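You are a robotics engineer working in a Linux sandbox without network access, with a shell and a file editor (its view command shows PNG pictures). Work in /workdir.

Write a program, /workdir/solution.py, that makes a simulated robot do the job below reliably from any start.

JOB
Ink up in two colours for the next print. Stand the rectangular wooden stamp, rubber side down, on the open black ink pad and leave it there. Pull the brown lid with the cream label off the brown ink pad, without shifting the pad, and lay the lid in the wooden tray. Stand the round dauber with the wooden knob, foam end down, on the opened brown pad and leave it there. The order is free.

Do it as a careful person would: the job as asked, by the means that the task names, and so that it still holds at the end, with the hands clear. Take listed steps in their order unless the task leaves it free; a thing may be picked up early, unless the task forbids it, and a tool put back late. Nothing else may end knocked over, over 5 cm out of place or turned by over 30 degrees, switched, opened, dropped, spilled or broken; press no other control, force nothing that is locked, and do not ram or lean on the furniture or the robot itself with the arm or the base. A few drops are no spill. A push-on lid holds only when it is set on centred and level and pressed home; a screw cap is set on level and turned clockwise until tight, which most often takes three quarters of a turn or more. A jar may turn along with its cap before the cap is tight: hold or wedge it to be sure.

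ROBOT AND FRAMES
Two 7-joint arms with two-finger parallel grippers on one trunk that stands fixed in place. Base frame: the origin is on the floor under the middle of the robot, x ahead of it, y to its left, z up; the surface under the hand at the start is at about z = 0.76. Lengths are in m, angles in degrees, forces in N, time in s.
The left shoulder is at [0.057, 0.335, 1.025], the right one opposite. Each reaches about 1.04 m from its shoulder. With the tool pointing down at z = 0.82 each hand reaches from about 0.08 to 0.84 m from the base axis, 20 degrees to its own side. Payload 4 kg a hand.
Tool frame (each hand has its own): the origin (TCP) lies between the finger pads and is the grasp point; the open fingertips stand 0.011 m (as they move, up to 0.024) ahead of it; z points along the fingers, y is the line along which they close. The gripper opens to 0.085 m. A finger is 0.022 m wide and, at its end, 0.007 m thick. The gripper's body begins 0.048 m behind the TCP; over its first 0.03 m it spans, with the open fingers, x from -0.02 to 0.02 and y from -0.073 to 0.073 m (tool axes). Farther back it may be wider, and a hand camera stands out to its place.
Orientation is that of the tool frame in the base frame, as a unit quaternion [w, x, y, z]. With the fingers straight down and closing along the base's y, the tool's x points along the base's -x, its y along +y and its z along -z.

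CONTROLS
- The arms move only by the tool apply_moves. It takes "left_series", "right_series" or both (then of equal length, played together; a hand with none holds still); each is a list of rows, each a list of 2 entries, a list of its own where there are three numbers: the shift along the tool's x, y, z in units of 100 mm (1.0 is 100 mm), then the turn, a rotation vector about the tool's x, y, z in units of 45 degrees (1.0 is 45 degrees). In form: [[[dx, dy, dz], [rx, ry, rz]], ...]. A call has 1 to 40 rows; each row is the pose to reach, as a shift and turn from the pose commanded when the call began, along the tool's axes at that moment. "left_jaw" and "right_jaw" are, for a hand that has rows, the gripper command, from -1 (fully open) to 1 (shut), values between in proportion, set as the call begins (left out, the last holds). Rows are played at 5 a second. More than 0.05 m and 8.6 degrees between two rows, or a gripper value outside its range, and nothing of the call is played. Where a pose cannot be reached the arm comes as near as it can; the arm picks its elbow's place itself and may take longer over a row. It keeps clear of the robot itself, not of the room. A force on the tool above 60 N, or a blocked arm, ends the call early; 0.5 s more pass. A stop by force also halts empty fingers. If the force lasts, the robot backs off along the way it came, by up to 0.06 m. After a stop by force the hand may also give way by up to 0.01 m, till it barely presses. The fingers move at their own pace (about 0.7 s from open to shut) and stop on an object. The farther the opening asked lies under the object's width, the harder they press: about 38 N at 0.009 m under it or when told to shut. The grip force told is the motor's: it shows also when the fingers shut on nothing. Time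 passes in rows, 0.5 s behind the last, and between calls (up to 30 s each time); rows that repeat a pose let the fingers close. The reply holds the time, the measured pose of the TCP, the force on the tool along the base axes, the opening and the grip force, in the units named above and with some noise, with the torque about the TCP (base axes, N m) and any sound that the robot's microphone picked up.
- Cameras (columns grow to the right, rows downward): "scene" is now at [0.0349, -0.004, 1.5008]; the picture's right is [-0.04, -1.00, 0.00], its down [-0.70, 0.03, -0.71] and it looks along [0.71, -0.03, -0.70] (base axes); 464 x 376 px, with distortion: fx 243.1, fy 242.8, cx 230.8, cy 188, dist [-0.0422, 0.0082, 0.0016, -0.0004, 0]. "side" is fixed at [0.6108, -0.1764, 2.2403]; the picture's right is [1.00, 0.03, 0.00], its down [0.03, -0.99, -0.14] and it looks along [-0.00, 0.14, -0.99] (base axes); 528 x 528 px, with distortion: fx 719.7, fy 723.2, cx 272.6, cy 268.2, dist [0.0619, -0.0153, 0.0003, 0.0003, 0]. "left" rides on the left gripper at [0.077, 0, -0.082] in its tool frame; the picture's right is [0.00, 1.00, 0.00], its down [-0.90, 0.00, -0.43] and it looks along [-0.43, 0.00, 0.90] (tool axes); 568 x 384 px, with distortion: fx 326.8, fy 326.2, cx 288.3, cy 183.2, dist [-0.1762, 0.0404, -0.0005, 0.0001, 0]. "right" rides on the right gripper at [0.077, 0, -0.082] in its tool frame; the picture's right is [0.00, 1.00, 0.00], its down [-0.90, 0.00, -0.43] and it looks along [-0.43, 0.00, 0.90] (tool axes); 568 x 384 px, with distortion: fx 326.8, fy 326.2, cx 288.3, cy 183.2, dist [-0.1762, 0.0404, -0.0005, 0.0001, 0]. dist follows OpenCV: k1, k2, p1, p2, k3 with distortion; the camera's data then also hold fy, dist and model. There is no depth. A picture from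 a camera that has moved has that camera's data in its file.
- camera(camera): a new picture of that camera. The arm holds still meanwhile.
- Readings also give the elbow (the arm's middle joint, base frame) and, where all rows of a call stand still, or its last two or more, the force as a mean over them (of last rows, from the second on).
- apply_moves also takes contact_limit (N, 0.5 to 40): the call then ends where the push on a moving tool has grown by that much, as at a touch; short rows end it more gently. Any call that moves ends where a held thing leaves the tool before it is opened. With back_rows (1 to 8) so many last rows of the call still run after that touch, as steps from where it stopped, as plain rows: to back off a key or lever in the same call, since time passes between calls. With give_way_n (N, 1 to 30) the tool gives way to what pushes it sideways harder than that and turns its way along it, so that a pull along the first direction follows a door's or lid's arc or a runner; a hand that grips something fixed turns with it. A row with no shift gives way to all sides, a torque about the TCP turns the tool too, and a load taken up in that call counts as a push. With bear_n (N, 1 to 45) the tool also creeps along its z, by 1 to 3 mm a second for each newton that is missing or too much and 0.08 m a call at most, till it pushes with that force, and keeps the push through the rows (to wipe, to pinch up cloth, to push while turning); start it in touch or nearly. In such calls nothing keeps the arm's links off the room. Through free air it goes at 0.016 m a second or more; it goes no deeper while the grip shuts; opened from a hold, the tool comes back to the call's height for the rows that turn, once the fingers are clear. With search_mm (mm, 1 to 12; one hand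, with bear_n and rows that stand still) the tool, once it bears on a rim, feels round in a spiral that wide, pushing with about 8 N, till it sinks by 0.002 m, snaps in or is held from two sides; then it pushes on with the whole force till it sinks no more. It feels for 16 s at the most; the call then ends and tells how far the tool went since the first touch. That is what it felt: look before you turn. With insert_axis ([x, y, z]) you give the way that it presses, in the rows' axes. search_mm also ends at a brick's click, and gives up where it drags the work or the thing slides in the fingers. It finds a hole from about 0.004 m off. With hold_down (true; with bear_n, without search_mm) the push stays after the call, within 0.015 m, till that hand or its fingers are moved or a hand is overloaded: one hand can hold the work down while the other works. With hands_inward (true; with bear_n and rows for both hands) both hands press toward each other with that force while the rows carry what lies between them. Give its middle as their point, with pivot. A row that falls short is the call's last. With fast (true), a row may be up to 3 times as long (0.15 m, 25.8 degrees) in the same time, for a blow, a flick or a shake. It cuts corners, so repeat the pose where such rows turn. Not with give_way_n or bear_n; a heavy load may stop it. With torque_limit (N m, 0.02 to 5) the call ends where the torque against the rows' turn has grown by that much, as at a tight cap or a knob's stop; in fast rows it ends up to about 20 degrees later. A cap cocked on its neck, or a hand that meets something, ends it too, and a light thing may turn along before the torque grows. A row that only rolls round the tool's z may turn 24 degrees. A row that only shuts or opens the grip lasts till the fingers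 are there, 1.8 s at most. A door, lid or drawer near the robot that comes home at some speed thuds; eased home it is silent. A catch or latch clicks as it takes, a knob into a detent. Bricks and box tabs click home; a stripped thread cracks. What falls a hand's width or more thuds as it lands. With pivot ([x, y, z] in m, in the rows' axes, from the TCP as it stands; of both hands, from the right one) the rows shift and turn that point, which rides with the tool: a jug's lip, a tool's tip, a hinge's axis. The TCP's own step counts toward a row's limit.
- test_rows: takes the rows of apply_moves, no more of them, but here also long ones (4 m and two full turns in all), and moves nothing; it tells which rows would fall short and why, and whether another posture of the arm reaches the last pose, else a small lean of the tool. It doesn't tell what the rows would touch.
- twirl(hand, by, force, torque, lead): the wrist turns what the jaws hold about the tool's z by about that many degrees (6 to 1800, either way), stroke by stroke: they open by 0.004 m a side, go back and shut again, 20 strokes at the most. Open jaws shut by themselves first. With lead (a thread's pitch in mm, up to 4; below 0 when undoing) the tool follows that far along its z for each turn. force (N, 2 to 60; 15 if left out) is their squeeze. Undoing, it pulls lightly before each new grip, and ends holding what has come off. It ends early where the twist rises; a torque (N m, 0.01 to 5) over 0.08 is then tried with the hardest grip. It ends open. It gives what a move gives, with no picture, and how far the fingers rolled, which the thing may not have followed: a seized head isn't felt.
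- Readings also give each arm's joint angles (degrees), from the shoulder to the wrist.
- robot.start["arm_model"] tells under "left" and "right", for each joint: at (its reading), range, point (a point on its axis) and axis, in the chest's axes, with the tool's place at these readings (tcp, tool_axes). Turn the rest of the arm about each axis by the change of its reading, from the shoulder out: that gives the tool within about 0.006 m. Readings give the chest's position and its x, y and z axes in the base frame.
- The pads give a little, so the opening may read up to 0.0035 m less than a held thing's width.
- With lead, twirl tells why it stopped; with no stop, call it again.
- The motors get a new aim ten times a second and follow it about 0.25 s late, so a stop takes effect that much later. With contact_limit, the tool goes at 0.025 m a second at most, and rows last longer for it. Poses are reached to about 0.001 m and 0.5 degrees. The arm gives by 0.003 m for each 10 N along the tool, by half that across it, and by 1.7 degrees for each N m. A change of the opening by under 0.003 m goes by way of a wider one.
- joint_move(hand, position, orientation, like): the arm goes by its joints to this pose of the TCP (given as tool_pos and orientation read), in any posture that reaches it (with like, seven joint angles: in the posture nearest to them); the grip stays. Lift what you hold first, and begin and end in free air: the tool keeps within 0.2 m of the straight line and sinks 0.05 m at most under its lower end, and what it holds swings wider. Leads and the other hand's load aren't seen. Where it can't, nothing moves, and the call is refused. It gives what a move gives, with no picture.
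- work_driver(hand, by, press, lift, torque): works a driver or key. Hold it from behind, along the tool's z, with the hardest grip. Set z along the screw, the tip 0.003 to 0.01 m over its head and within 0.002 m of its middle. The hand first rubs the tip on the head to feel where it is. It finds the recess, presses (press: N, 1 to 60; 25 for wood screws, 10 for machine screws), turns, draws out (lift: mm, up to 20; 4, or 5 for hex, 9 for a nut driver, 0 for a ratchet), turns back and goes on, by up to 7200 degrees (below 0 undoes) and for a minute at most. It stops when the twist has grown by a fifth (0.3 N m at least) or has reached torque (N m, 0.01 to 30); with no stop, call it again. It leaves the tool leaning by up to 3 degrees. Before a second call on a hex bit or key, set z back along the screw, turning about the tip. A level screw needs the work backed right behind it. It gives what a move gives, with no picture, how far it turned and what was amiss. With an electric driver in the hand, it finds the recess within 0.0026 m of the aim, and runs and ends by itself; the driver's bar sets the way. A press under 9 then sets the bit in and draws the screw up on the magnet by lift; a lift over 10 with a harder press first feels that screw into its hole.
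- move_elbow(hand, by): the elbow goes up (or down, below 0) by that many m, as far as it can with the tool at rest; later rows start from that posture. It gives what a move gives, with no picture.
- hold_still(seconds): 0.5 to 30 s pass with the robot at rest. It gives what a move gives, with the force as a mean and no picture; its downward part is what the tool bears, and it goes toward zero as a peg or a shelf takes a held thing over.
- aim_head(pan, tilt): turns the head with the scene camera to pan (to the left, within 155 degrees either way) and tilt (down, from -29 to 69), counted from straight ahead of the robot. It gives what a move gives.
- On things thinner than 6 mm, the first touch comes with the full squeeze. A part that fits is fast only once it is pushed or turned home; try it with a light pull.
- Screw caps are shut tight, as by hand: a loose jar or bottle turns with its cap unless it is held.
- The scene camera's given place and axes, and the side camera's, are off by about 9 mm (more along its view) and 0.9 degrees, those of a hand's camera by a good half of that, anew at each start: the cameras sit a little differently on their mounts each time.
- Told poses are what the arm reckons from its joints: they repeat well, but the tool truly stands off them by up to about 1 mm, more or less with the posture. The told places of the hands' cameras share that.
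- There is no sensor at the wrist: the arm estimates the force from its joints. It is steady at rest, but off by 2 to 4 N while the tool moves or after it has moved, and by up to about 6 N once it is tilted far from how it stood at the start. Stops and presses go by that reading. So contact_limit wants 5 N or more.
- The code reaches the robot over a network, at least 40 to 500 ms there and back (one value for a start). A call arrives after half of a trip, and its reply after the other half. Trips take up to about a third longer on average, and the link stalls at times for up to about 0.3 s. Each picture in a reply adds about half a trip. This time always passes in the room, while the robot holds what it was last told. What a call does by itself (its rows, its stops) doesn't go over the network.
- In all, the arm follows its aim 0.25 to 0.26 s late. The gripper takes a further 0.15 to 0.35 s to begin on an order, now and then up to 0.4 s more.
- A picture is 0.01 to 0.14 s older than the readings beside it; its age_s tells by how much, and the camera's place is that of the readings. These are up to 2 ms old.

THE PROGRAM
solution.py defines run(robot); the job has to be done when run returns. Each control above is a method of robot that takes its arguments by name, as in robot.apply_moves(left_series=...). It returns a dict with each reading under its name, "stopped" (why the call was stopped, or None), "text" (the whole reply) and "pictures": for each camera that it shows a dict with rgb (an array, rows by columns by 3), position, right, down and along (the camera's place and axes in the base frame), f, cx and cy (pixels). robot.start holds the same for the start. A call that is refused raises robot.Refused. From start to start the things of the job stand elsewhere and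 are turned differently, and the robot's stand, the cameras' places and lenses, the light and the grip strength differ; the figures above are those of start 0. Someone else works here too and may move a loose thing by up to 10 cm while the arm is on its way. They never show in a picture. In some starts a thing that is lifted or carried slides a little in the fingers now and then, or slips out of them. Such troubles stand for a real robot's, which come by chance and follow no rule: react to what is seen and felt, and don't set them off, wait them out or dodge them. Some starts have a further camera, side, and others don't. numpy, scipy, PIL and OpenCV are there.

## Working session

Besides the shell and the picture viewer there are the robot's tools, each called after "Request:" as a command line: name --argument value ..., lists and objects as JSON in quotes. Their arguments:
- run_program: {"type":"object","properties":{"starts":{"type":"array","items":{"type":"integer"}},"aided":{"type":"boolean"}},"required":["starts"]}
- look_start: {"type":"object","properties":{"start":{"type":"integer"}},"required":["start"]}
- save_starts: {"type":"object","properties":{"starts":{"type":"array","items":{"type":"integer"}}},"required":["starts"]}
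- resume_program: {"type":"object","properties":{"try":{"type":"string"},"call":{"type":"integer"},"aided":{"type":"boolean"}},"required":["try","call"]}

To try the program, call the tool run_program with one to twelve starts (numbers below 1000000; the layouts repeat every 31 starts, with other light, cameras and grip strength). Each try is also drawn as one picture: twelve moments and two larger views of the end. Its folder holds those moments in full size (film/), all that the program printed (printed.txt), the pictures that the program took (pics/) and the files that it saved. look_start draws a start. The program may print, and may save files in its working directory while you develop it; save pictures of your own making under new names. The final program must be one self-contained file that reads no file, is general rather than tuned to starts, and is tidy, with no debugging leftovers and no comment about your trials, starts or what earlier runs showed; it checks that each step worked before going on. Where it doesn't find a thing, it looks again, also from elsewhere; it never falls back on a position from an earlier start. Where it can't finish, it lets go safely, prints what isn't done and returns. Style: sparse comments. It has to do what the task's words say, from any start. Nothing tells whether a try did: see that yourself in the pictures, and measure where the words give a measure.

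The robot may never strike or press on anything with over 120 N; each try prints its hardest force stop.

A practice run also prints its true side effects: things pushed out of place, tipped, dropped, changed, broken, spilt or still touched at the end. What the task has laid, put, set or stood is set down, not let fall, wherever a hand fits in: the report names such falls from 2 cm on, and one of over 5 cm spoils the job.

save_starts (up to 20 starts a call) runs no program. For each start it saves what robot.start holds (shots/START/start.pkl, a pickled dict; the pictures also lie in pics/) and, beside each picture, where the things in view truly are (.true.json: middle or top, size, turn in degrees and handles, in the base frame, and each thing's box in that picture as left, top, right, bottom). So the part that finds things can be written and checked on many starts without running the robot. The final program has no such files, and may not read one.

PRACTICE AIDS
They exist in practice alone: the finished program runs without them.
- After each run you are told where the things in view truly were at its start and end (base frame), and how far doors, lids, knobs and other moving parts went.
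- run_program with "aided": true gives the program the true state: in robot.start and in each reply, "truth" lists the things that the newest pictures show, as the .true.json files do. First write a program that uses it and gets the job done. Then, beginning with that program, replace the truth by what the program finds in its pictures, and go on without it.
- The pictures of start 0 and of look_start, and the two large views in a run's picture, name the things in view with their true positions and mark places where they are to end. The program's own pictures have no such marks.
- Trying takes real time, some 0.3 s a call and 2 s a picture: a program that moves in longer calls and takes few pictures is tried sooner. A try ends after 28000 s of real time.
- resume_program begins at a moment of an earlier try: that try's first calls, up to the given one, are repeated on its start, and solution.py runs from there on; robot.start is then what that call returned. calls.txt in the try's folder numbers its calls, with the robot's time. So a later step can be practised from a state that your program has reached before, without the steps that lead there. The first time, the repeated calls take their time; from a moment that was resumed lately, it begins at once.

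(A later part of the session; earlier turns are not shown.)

Request:
run_program --starts '[620031,620033,620035,620037,620041,620045,620047,620049,620050,620052,620054,620055]'

```text
start 620031: the program ran to its end; ended at 272 s after 166 calls; force stops 0; side effects: none; picture: runs/037_start620031/film.png
truly, at the start (base frame, m): wooden stamp middle [0.815, 0.183, 0.776], turned -90.0 degrees; black ink pad middle [0.859, -0.009, 0.771], turned -74.0 degrees; sepia ink pad middle [0.59, 0.0, 0.768], turned 0.0 degrees; tray for finished cards middle [0.599, 0.341, 0.772], turned 164.0 degrees; ink dauber middle [0.481, -0.329, 0.795], turned -6.0 degrees; white tag middle [0.74, -0.46, 0.76], turned -96.0 degrees; ink pad lid middle [0.59, 0.0, 0.775], turned 0.0 degrees; heat tool switch middle [0.86, -0.471, 0.82], slid to 0.0 (shut 0.0, open 0.012); ink pad lid middle [0.814, -0.128, 0.766], turned -4.0 degrees; heat tool middle [0.86, -0.458, 0.788], turned -90.0 degrees; kraft backing card middle [0.735, -0.6, 0.76], turned -86.0 degrees; heat tool cord middle [0.662, -0.646, 0.765]; square acrylic block middle [0.752, -0.021, 0.77], turned -77.0 degrees; long lettering stamp middle [0.752, -0.021, 0.764], turned 103.0 degrees; long acrylic block middle [0.92, -0.25, 0.765], turned -6.0 degrees
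truly, at the end (base frame, m): wooden stamp middle [0.857, -0.013, 0.792], turned -74.0 degrees; black ink pad middle [0.859, -0.009, 0.771], turned -73.0 degrees; sepia ink pad middle [0.589, 0.001, 0.768], turned 0.0 degrees; tray for finished cards middle [0.599, 0.341, 0.772], turned 164.0 degrees; ink dauber middle [0.587, 0.0, 0.812], turned 23.0 degrees; ink pad lid middle [0.601, 0.34, 0.771], turned -16.0 degrees; white tag middle [0.74, -0.46, 0.76], turned -96.0 degrees; heat tool cord middle [0.662, -0.646, 0.765]; kraft backing card middle [0.735, -0.6, 0.76], turned -86.0 degrees; heat tool switch middle [0.86, -0.471, 0.82], slid to 0.0 (shut 0.0, open 0.012); heat tool middle [0.86, -0.458, 0.788], turned -90.0 degrees
truly, parts that move: heat tool switch slides from 0 (shut) to 12 (open) mm: 0 at the start, 0 to 0 on the way, 0 at the end
All three steps are done.

start 620033: the program ran to its end; ended at 333 s after 173 calls; force stops 0; side effects: none; picture: runs/037_start620033/film.png
truly, at the start (base frame, m): wooden stamp middle [0.816, 0.133, 0.776], turned -90.0 degrees; black ink pad middle [0.872, -0.062, 0.771], turned -97.0 degrees; sepia ink pad middle [0.59, -0.05, 0.768], turned 0.0 degrees; tray for finished cards middle [0.517, 0.241, 0.772], turned -128.0 degrees; ink dauber middle [0.715, -0.396, 0.795], turned 92.0 degrees; ink pad lid middle [0.59, -0.05, 0.775], turned 0.0 degrees
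truly, at the end (base frame, m): wooden stamp middle [0.872, -0.063, 0.792], turned -97.0 degrees; black ink pad middle [0.872, -0.062, 0.771], turned -97.0 degrees; sepia ink pad middle [0.589, -0.049, 0.768], turned 0.0 degrees; tray for finished cards middle [0.517, 0.241, 0.772], turned -128.0 degrees; ink dauber middle [0.588, -0.05, 0.812], turned 122.0 degrees; ink pad lid middle [0.516, 0.239, 0.771], turned -38.0 degrees; white tag middle [0.74, -0.51, 0.76], turned -96.0 degrees; heat tool cord middle [0.662, -0.696, 0.765]; kraft backing card middle [0.735, -0.65, 0.76], turned -86.0 degrees; heat tool switch middle [0.86, -0.521, 0.82], slid to 0.0 (shut 0.0, open 0.012)
truly, parts that move: heat tool switch slides from 0 (shut) to 12 (open) mm: 0 at the start, 0 to 0 on the way, 0 at the end
All three steps are done.

start 620035: the program ran to its end; ended at 303 s after 183 calls; force stops 0; side effects: none; picture: runs/037_start620035/film.png
truly, at the start (base frame, m): wooden stamp middle [0.765, 0.183, 0.776], turned -90.0 degrees; black ink pad middle [0.809, -0.009, 0.771], turned -74.0 degrees; sepia ink pad middle [0.54, 0.0, 0.768], turned 0.0 degrees; tray for finished cards middle [0.495, 0.215, 0.772], turned -25.0 degrees; ink dauber middle [0.473, -0.197, 0.795], turned 10.0 degrees; ink pad lid middle [0.54, 0.0, 0.775], turned 0.0 degrees; pink ledger card middle [0.766, 0.183, 0.763], turned -82.0 degrees; square acrylic block middle [0.702, -0.022, 0.77], turned -77.0 degrees; long lettering stamp middle [0.702, -0.022, 0.764], turned 103.0 degrees; scrap paper sheet middle [0.806, 0.222, 0.763], its own corners [[0.672, 0.369, 0.763], [0.715, 0.046, 0.763], [0.939, 0.076, 0.763], [0.896, 0.399, 0.763]], 100%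 lying open; white tag middle [0.69, -0.46, 0.76], turned -96.0 degrees; ink pad lid middle [0.764, -0.128, 0.766], turned -4.0 degrees
truly, at the end (base frame, m): wooden stamp middle [0.808, -0.009, 0.792], turned -74.0 degrees; black ink pad middle [0.81, -0.009, 0.771], turned -74.0 degrees; sepia ink pad middle [0.538, 0.0, 0.768], turned 0.0 degrees; tray for finished cards middle [0.495, 0.215, 0.772], turned -25.0 degrees; ink dauber middle [0.543, -0.003, 0.812], turned 6.0 degrees; ink pad lid middle [0.493, 0.214, 0.771], turned -25.0 degrees; white tag middle [0.69, -0.46, 0.76], turned -96.0 degrees; heat tool cord middle [0.612, -0.646, 0.765]; kraft backing card middle [0.685, -0.6, 0.76], turned -86.0 degrees; heat tool switch middle [0.81, -0.471, 0.82], slid to 0.0 (shut 0.0, open 0.012); heat tool middle [0.81, -0.458, 0.788], turned -90.0 degrees
truly, parts that move: heat tool switch slides from 0 (shut) to 12 (open) mm: 0 at the start, 0 to 0 on the way, 0 at the end
dauber: the dauber slipped out of the fingers
All three steps are done.

start 620037: the program ran to its end; ended at 281 s after 166 calls; force stops 0; side effects: none; picture: runs/037_start620037/film.png
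truly, at the start (base frame, m): wooden stamp middle [0.815, 0.133, 0.776], turned -90.0 degrees; black ink pad middle [0.859, -0.059, 0.771], turned -74.0 degrees; sepia ink pad middle [0.59, -0.05, 0.768], turned 0.0 degrees; tray for finished cards middle [0.523, 0.176, 0.772], turned -109.0 degrees; ink dauber middle [0.608, -0.426, 0.795], turned -85.0 degrees; ink pad lid middle [0.59, -0.05, 0.775], turned 0.0 degrees; ink pad lid middle [0.814, -0.178, 0.766], turned -4.0 degrees; square acrylic block middle [0.752, -0.071, 0.77], turned -77.0 degrees; white tag middle [0.74, -0.51, 0.76], turned -96.0 degrees; long lettering stamp middle [0.752, -0.071, 0.764], turned 103.0 degrees; heat tool switch middle [0.86, -0.521, 0.82], slid to 0.0 (shut 0.0, open 0.012)
truly, at the end (base frame, m): wooden stamp middle [0.858, -0.058, 0.792], turned -74.0 degrees; black ink pad middle [0.859, -0.059, 0.771], turned -73.0 degrees; sepia ink pad middle [0.589, -0.051, 0.768], turned 0.0 degrees; tray for finished cards middle [0.523, 0.176, 0.772], turned -109.0 degrees; ink dauber middle [0.588, -0.051, 0.812], turned -54.0 degrees; ink pad lid middle [0.522, 0.175, 0.771], turned -19.0 degrees; white tag middle [0.74, -0.51, 0.76], turned -96.0 degrees; heat tool cord middle [0.662, -0.696, 0.765]; kraft backing card middle [0.735, -0.65, 0.76], turned -86.0 degrees; heat tool switch middle [0.86, -0.521, 0.82], slid to 0.0 (shut 0.0, open 0.012)
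truly, parts that move: heat tool switch slides from 0 (shut) to 12 (open) mm: 0 at the start, 0 to 0 on the way, 0 at the end
All three steps are done.

start 620041: the program ran to its end; ended at 276 s after 171 calls; force stops 0; side effects: none; picture: runs/037_start620041/film.png
truly, at the start (base frame, m): wooden stamp middle [0.815, 0.183, 0.776], turned -90.0 degrees; black ink pad middle [0.859, -0.009, 0.771], turned -74.0 degrees; sepia ink pad middle [0.59, 0.0, 0.768], turned 0.0 degrees; tray for finished cards middle [0.628, 0.262, 0.772], turned -97.0 degrees; ink dauber middle [0.559, -0.247, 0.795], turned 134.0 degrees; ink pad lid middle [0.59, 0.0, 0.775], turned 0.0 degrees; square acrylic block middle [0.752, -0.022, 0.77], turned -77.0 degrees; long lettering stamp middle [0.752, -0.022, 0.764], turned 103.0 degrees; ink pad lid middle [0.814, -0.128, 0.766], turned -4.0 degrees
truly, at the end (base frame, m): wooden stamp middle [0.859, -0.009, 0.792], turned -74.0 degrees; black ink pad middle [0.859, -0.01, 0.771], turned -73.0 degrees; sepia ink pad middle [0.59, 0.001, 0.768], turned 0.0 degrees; tray for finished cards middle [0.628, 0.262, 0.772], turned -97.0 degrees; ink dauber middle [0.59, 0.001, 0.812], turned 149.0 degrees; ink pad lid middle [0.626, 0.262, 0.771], turned -6.0 degrees; white tag middle [0.74, -0.46, 0.76], turned -96.0 degrees; heat tool cord middle [0.662, -0.646, 0.765]; kraft backing card middle [0.735, -0.6, 0.76], turned -86.0 degrees; heat tool middle [0.86, -0.458, 0.788], turned -90.0 degrees
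All three steps are done.

start 620045: the program ran to its end; ended at 317 s after 178 calls; force stops 0; side effects: none; picture: runs/037_start620045/film.png
truly, at the start (base frame, m): wooden stamp middle [0.765, 0.183, 0.776], turned -90.0 degrees; black ink pad middle [0.809, -0.009, 0.771], turned -74.0 degrees; sepia ink pad middle [0.54, 0.0, 0.768], turned 0.0 degrees; tray for finished cards middle [0.478, 0.334, 0.772], turned -77.0 degrees; ink dauber middle [0.402, -0.261, 0.795], turned 158.0 degrees; ink pad lid middle [0.54, 0.0, 0.775], turned 0.0 degrees; pink ledger card middle [0.765, 0.183, 0.763], turned -82.0 degrees; square acrylic block middle [0.702, -0.021, 0.77], turned -77.0 degrees; long lettering stamp middle [0.702, -0.021, 0.764], turned 103.0 degrees; scrap paper sheet middle [0.805, 0.223, 0.763], its own corners [[0.672, 0.369, 0.763], [0.715, 0.046, 0.763], [0.939, 0.076, 0.763], [0.896, 0.399, 0.763]], 100% lying open; ink pad lid middle [0.764, -0.128, 0.766], turned -4.0 degrees
truly, at the end (base frame, m): wooden stamp middle [0.809, -0.01, 0.792], turned -73.0 degrees; black ink pad middle [0.81, -0.009, 0.771], turned -73.0 degrees; sepia ink pad middle [0.539, 0.001, 0.768], turned 0.0 degrees; tray for finished cards middle [0.478, 0.334, 0.772], turned -77.0 degrees; ink dauber middle [0.538, -0.001, 0.812], turned 173.0 degrees; ink pad lid middle [0.477, 0.333, 0.771], turned 13.0 degrees; white tag middle [0.69, -0.46, 0.76], turned -96.0 degrees; heat tool cord middle [0.612, -0.646, 0.765]; kraft backing card middle [0.685, -0.6, 0.76], turned -86.0 degrees; heat tool middle [0.81, -0.458, 0.788], turned -90.0 degrees
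truly, parts that move: heat tool switch slides from 0 (shut) to 12 (open) mm: 0 at the start, 0 to 0 on the way, 0 at the end
All three steps are done.

start 620047: the program ran to its end; ended at 330 s after 163 calls; force stops 0; side effects: none; picture: runs/037_start620047/film.png
truly, at the start (base frame, m): wooden stamp middle [0.715, 0.183, 0.776], turned -90.0 degrees; black ink pad middle [0.759, -0.009, 0.771], turned -74.0 degrees; sepia ink pad middle [0.49, 0.0, 0.768], turned 0.0 degrees; tray for finished cards middle [0.499, 0.389, 0.772], turned 161.0 degrees; ink dauber middle [0.441, -0.132, 0.795], turned -19.0 degrees; ink pad lid middle [0.49, 0.0, 0.775], turned 0.0 degrees; ink pad lid middle [0.714, -0.128, 0.766], turned -4.0 degrees; square acrylic block middle [0.652, -0.022, 0.77], turned -77.0 degrees; long lettering stamp middle [0.652, -0.022, 0.764], turned 103.0 degrees; white tag middle [0.64, -0.46, 0.76], turned -96.0 degrees; long acrylic block middle [0.82, -0.25, 0.765], turned -6.0 degrees; heat tool middle [0.76, -0.458, 0.788], turned -90.0 degrees; manila tag middle [0.635, 0.955, 0.76], turned -82.0 degrees; grey pear stamp middle [0.84, -0.095, 0.765], turned -90.0 degrees
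truly, at the end (base frame, m): wooden stamp middle [0.759, -0.01, 0.792], turned -74.0 degrees; black ink pad middle [0.76, -0.01, 0.771], turned -73.0 degrees; sepia ink pad middle [0.489, 0.0, 0.768], turned 0.0 degrees; tray for finished cards middle [0.499, 0.389, 0.772], turned 161.0 degrees; ink dauber middle [0.488, -0.001, 0.812], turned -3.0 degrees; ink pad lid middle [0.499, 0.388, 0.771], turned -20.0 degrees; white tag middle [0.64, -0.46, 0.76], turned -96.0 degrees; heat tool switch middle [0.76, -0.471, 0.82], slid to 0.0 (shut 0.0, open 0.012); heat tool cord middle [0.562, -0.646, 0.765]; kraft backing card middle [0.635, -0.6, 0.76], turned -86.0 degrees; heat tool middle [0.76, -0.458, 0.788], turned -90.0 degrees; pink ledger card middle [0.716, 0.183, 0.763], turned -82.0 degrees; scrap paper sheet middle [0.756, 0.222, 0.763], its own corners [[0.622, 0.369, 0.763], [0.665, 0.046, 0.763], [0.889, 0.076, 0.763], [0.846, 0.399, 0.763]], 100% lying open; 11 Janvier 1896 date stamp middle [0.844, 0.434, 0.769], turned -80.0 degrees; ink pad lid middle [0.714, -0.128, 0.766], turned -4.0 degrees
truly, parts that move: heat tool switch slides from 0 (shut) to 12 (open) mm: 0 at the start, 0 to 0 on the way, 0 at the end
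All three steps are done.

start 620049: the program ran to its end; ended at 296 s after 168 calls; force stops 0; side effects: none; picture: runs/037_start620049/film.png
truly, at the start (base frame, m): wooden stamp middle [0.765, 0.133, 0.776], turned -90.0 degrees; black ink pad middle [0.809, -0.059, 0.771], turned -74.0 degrees; sepia ink pad middle [0.54, -0.05, 0.768], turned 0.0 degrees; tray for finished cards middle [0.471, 0.362, 0.772], turned -82.0 degrees; ink dauber middle [0.666, -0.375, 0.795], turned 88.0 degrees; ink pad lid middle [0.54, -0.05, 0.775], turned 0.0 degrees; square acrylic block middle [0.702, -0.072, 0.77], turned -77.0 degrees; long lettering stamp middle [0.702, -0.072, 0.764], turned 103.0 degrees
truly, at the end (base frame, m): wooden stamp middle [0.806, -0.06, 0.792], turned -74.0 degrees; black ink pad middle [0.81, -0.059, 0.771], turned -74.0 degrees; sepia ink pad middle [0.539, -0.048, 0.768], turned 0.0 degrees; tray for finished cards middle [0.471, 0.362, 0.772], turned -82.0 degrees; ink dauber middle [0.537, -0.049, 0.812], turned 118.0 degrees; ink pad lid middle [0.469, 0.36, 0.771], turned 10.0 degrees; white tag middle [0.69, -0.51, 0.76], turned -96.0 degrees; heat tool cord middle [0.612, -0.696, 0.765]; heat tool switch middle [0.81, -0.521, 0.82], slid to 0.0 (shut 0.0, open 0.012); kraft backing card middle [0.685, -0.65, 0.76], turned -86.0 degrees; heat tool middle [0.81, -0.508, 0.788], turned -90.0 degrees
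truly, parts that move: heat tool switch slides from 0 (shut) to 12 (open) mm: 0 at the start, 0 to 0 on the way, 0 at the end
All three steps are done.

start 620050: the program ran to its end; ended at 297 s after 166 calls; force stops 0; side effects: none; picture: runs/037_start620050/film.png
truly, at the start (base frame, m): wooden stamp middle [0.815, 0.233, 0.776], turned -90.0 degrees; black ink pad middle [0.859, 0.041, 0.771], turned -74.0 degrees; sepia ink pad middle [0.59, 0.05, 0.768], turned 0.0 degrees; tray for finished cards middle [0.524, 0.403, 0.772], turned 25.0 degrees; ink dauber middle [0.683, -0.171, 0.795], turned 164.0 degrees; ink pad lid middle [0.59, 0.05, 0.775], turned 0.0 degrees; white tag middle [0.74, -0.41, 0.76], turned -96.0 degrees; ink pad lid middle [0.814, -0.078, 0.766], turned -4.0 degrees; square acrylic block middle [0.752, 0.029, 0.77], turned -77.0 degrees; long lettering stamp middle [0.752, 0.029, 0.764], turned 103.0 degrees; pink ledger card middle [0.815, 0.233, 0.763], turned -82.0 degrees; scrap paper sheet middle [0.855, 0.273, 0.763], its own corners [[0.722, 0.419, 0.763], [0.765, 0.096, 0.763], [0.989, 0.126, 0.763], [0.946, 0.449, 0.763]], 100% lying open
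truly, at the end (base frame, m): wooden stamp middle [0.858, 0.04, 0.792], turned -74.0 degrees; black ink pad middle [0.859, 0.04, 0.771], turned -74.0 degrees; sepia ink pad middle [0.588, 0.05, 0.768], turned 0.0 degrees; tray for finished cards middle [0.524, 0.403, 0.772], turned 25.0 degrees; ink dauber middle [0.586, 0.049, 0.812], turned 180.0 degrees; ink pad lid middle [0.523, 0.402, 0.771], turned 25.0 degrees; heat tool cord middle [0.662, -0.596, 0.765]; white tag middle [0.74, -0.41, 0.76], turned -96.0 degrees; kraft backing card middle [0.735, -0.55, 0.76], turned -86.0 degrees; heat tool middle [0.86, -0.408, 0.788], turned -90.0 degrees
All three steps are done.

start 620052: the program ran to its end; ended at 289 s after 167 calls; force stops 0; side effects: none; picture: runs/037_start620052/film.png
truly, at the start (base frame, m): wooden stamp middle [0.715, 0.133, 0.776], turned -90.0 degrees; black ink pad middle [0.759, -0.059, 0.771], turned -74.0 degrees; sepia ink pad middle [0.49, -0.05, 0.768], turned 0.0 degrees; tray for finished cards middle [0.416, 0.248, 0.772], turned -106.0 degrees; ink dauber middle [0.467, -0.215, 0.795], turned -95.0 degrees; ink pad lid middle [0.49, -0.05, 0.775], turned 0.0 degrees; pink ledger card middle [0.715, 0.133, 0.763], turned -82.0 degrees; scrap paper sheet middle [0.756, 0.172, 0.763], its own corners [[0.622, 0.319, 0.763], [0.665, -0.004, 0.763], [0.889, 0.026, 0.763], [0.846, 0.349, 0.763]], 100% lying open; ink pad lid middle [0.714, -0.178, 0.766], turned -4.0 degrees; square acrylic block middle [0.652, -0.072, 0.77], turned -77.0 degrees; long lettering stamp middle [0.652, -0.072, 0.764], turned 103.0 degrees; white tag middle [0.64, -0.51, 0.76], turned -96.0 degrees; craft mat middle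 [0.849, 0.166, 0.761], turned -90.0 degrees; long acrylic block middle [0.82, -0.3, 0.765], turned -6.0 degrees; heat tool switch middle [0.76, -0.521, 0.82], slid to 0.0 (shut 0.0, open 0.012)
truly, at the end (base frame, m): wooden stamp middle [0.759, -0.061, 0.792], turned -73.0 degrees; black ink pad middle [0.76, -0.059, 0.771], turned -73.0 degrees; sepia ink pad middle [0.489, -0.049, 0.768], turned 0.0 degrees; tray for finished cards middle [0.416, 0.248, 0.772], turned -106.0 degrees; ink dauber middle [0.489, -0.05, 0.812], turned -83.0 degrees; ink pad lid middle [0.415, 0.247, 0.771], turned -17.0 degrees; white tag middle [0.64, -0.51, 0.76], turned -96.0 degrees; heat tool switch middle [0.76, -0.521, 0.82], slid to 0.0 (shut 0.0, open 0.012); heat tool middle [0.76, -0.508, 0.788], turned -90.0 degrees; kraft backing card middle [0.635, -0.65, 0.76], turned -86.0 degrees; heat tool cord middle [0.562, -0.696, 0.765]; ink pad lid middle [0.714, -0.178, 0.766], turned -4.0 degrees; No 7 number stamp middle [0.841, 0.428, 0.769], turned -80.0 degrees; long acrylic block middle [0.82, -0.3, 0.765], turned -6.0 degrees; 11 Janvier 1896 date stamp middle [0.844, 0.384, 0.769], turned -80.0 degrees
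truly, parts that move: heat tool switch slides from 0 (shut) to 12 (open) mm: 0 at the start, 0 to 0 on the way, 0 at the end
All three steps are done.

start 620054: the program ran to its end; ended at 258 s after 165 calls; force stops 0; side effects: none; picture: runs/037_start620054/film.png
truly, at the start (base frame, m): wooden stamp middle [0.766, 0.233, 0.776], turned -90.0 degrees; black ink pad middle [0.809, 0.041, 0.771], turned -74.0 degrees; sepia ink pad middle [0.54, 0.05, 0.768], turned 0.0 degrees; tray for finished cards middle [0.587, 0.484, 0.772], turned -84.0 degrees; ink dauber middle [0.483, -0.246, 0.795], turned -104.0 degrees; ink pad lid middle [0.54, 0.05, 0.775], turned 0.0 degrees; white tag middle [0.69, -0.41, 0.76], turned -96.0 degrees; ink pad lid middle [0.764, -0.078, 0.766], turned -4.0 degrees; pink ledger card middle [0.766, 0.233, 0.763], turned -82.0 degrees; square acrylic block middle [0.702, 0.028, 0.77], turned -77.0 degrees; long lettering stamp middle [0.702, 0.028, 0.764], turned 103.0 degrees; heat tool switch middle [0.81, -0.421, 0.82], slid to 0.0 (shut 0.0, open 0.012); scrap paper sheet middle [0.806, 0.272, 0.763], its own corners [[0.672, 0.419, 0.763], [0.715, 0.096, 0.763], [0.939, 0.126, 0.763], [0.896, 0.449, 0.763]], 100% lying open; heat tool middle [0.81, -0.408, 0.788], turned -90.0 degrees; kraft backing card middle [0.685, -0.55, 0.76], turned -86.0 degrees; long acrylic block middle [0.87, -0.2, 0.765], turned -6.0 degrees
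truly, at the end (base frame, m): wooden stamp middle [0.81, 0.04, 0.792], turned -74.0 degrees; black ink pad middle [0.81, 0.04, 0.771], turned -74.0 degrees; sepia ink pad middle [0.54, 0.05, 0.768], turned 0.0 degrees; tray for finished cards middle [0.587, 0.484, 0.772], turned -84.0 degrees; ink dauber middle [0.538, 0.049, 0.812], turned -73.0 degrees; ink pad lid middle [0.59, 0.482, 0.771], turned 6.0 degrees; white tag middle [0.69, -0.41, 0.76], turned -96.0 degrees; heat tool cord middle [0.612, -0.596, 0.765]; kraft backing card middle [0.685, -0.55, 0.76], turned -86.0 degrees; heat tool switch middle [0.81, -0.421, 0.82], slid to 0.0 (shut 0.0, open 0.012); heat tool middle [0.81, -0.408, 0.788], turned -90.0 degrees; pink ledger card middle [0.766, 0.233, 0.763], turned -82.0 degrees; scrap paper sheet middle [0.806, 0.272, 0.763], its own corners [[0.672, 0.419, 0.763], [0.715, 0.096, 0.763], [0.939, 0.126, 0.763], [0.896, 0.449, 0.763]], 100% lying open
truly, parts that move: heat tool switch slides from 0 (shut) to 12 (open) mm: 0 at the start, 0 to 0 on the way, 0 at the end
All three steps are done.

start 620055: the program ran to its end; ended at 351 s after 183 calls; force stops 0; side effects: none; picture: runs/037_start620055/film.png
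truly, at the start (base frame, m): wooden stamp middle [0.765, 0.183, 0.776], turned -90.0 degrees; black ink pad middle [0.809, -0.009, 0.771], turned -74.0 degrees; sepia ink pad middle [0.54, 0.0, 0.768], turned 0.0 degrees; tray for finished cards middle [0.567, 0.137, 0.772], turned -178.0 degrees; ink dauber middle [0.458, -0.094, 0.795], turned 21.0 degrees; ink pad lid middle [0.54, 0.0, 0.775], turned 0.0 degrees; pink ledger card middle [0.765, 0.183, 0.763], turned -82.0 degrees; square acrylic block middle [0.702, -0.021, 0.77], turned -77.0 degrees; long lettering stamp middle [0.702, -0.021, 0.764], turned 103.0 degrees; scrap paper sheet middle [0.805, 0.223, 0.763], its own corners [[0.672, 0.369, 0.763], [0.715, 0.046, 0.763], [0.939, 0.076, 0.763], [0.896, 0.399, 0.763]], 100% lying open; ink pad lid middle [0.764, -0.128, 0.766], turned -4.0 degrees; craft mat middle [0.898, 0.216, 0.761], turned -90.0 degrees
truly, at the end (base frame, m): wooden stamp middle [0.809, -0.01, 0.792], turned -74.0 degrees; black ink pad middle [0.809, -0.009, 0.771], turned -74.0 degrees; sepia ink pad middle [0.54, 0.0, 0.768], turned 0.0 degrees; tray for finished cards middle [0.566, 0.161, 0.772], turned -179.0 degrees; ink dauber middle [0.539, -0.001, 0.812], turned 22.0 degrees; white tag middle [0.69, -0.46, 0.76], turned -96.0 degrees; heat tool cord middle [0.612, -0.646, 0.765]; ink pad lid middle [0.567, 0.16, 0.771], turned 1.0 degrees; kraft backing card middle [0.685, -0.6, 0.76], turned -86.0 degrees; heat tool middle [0.81, -0.458, 0.788], turned -90.0 degrees; pink ledger card middle [0.765, 0.183, 0.763], turned -80.0 degrees
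All three steps are done.
```

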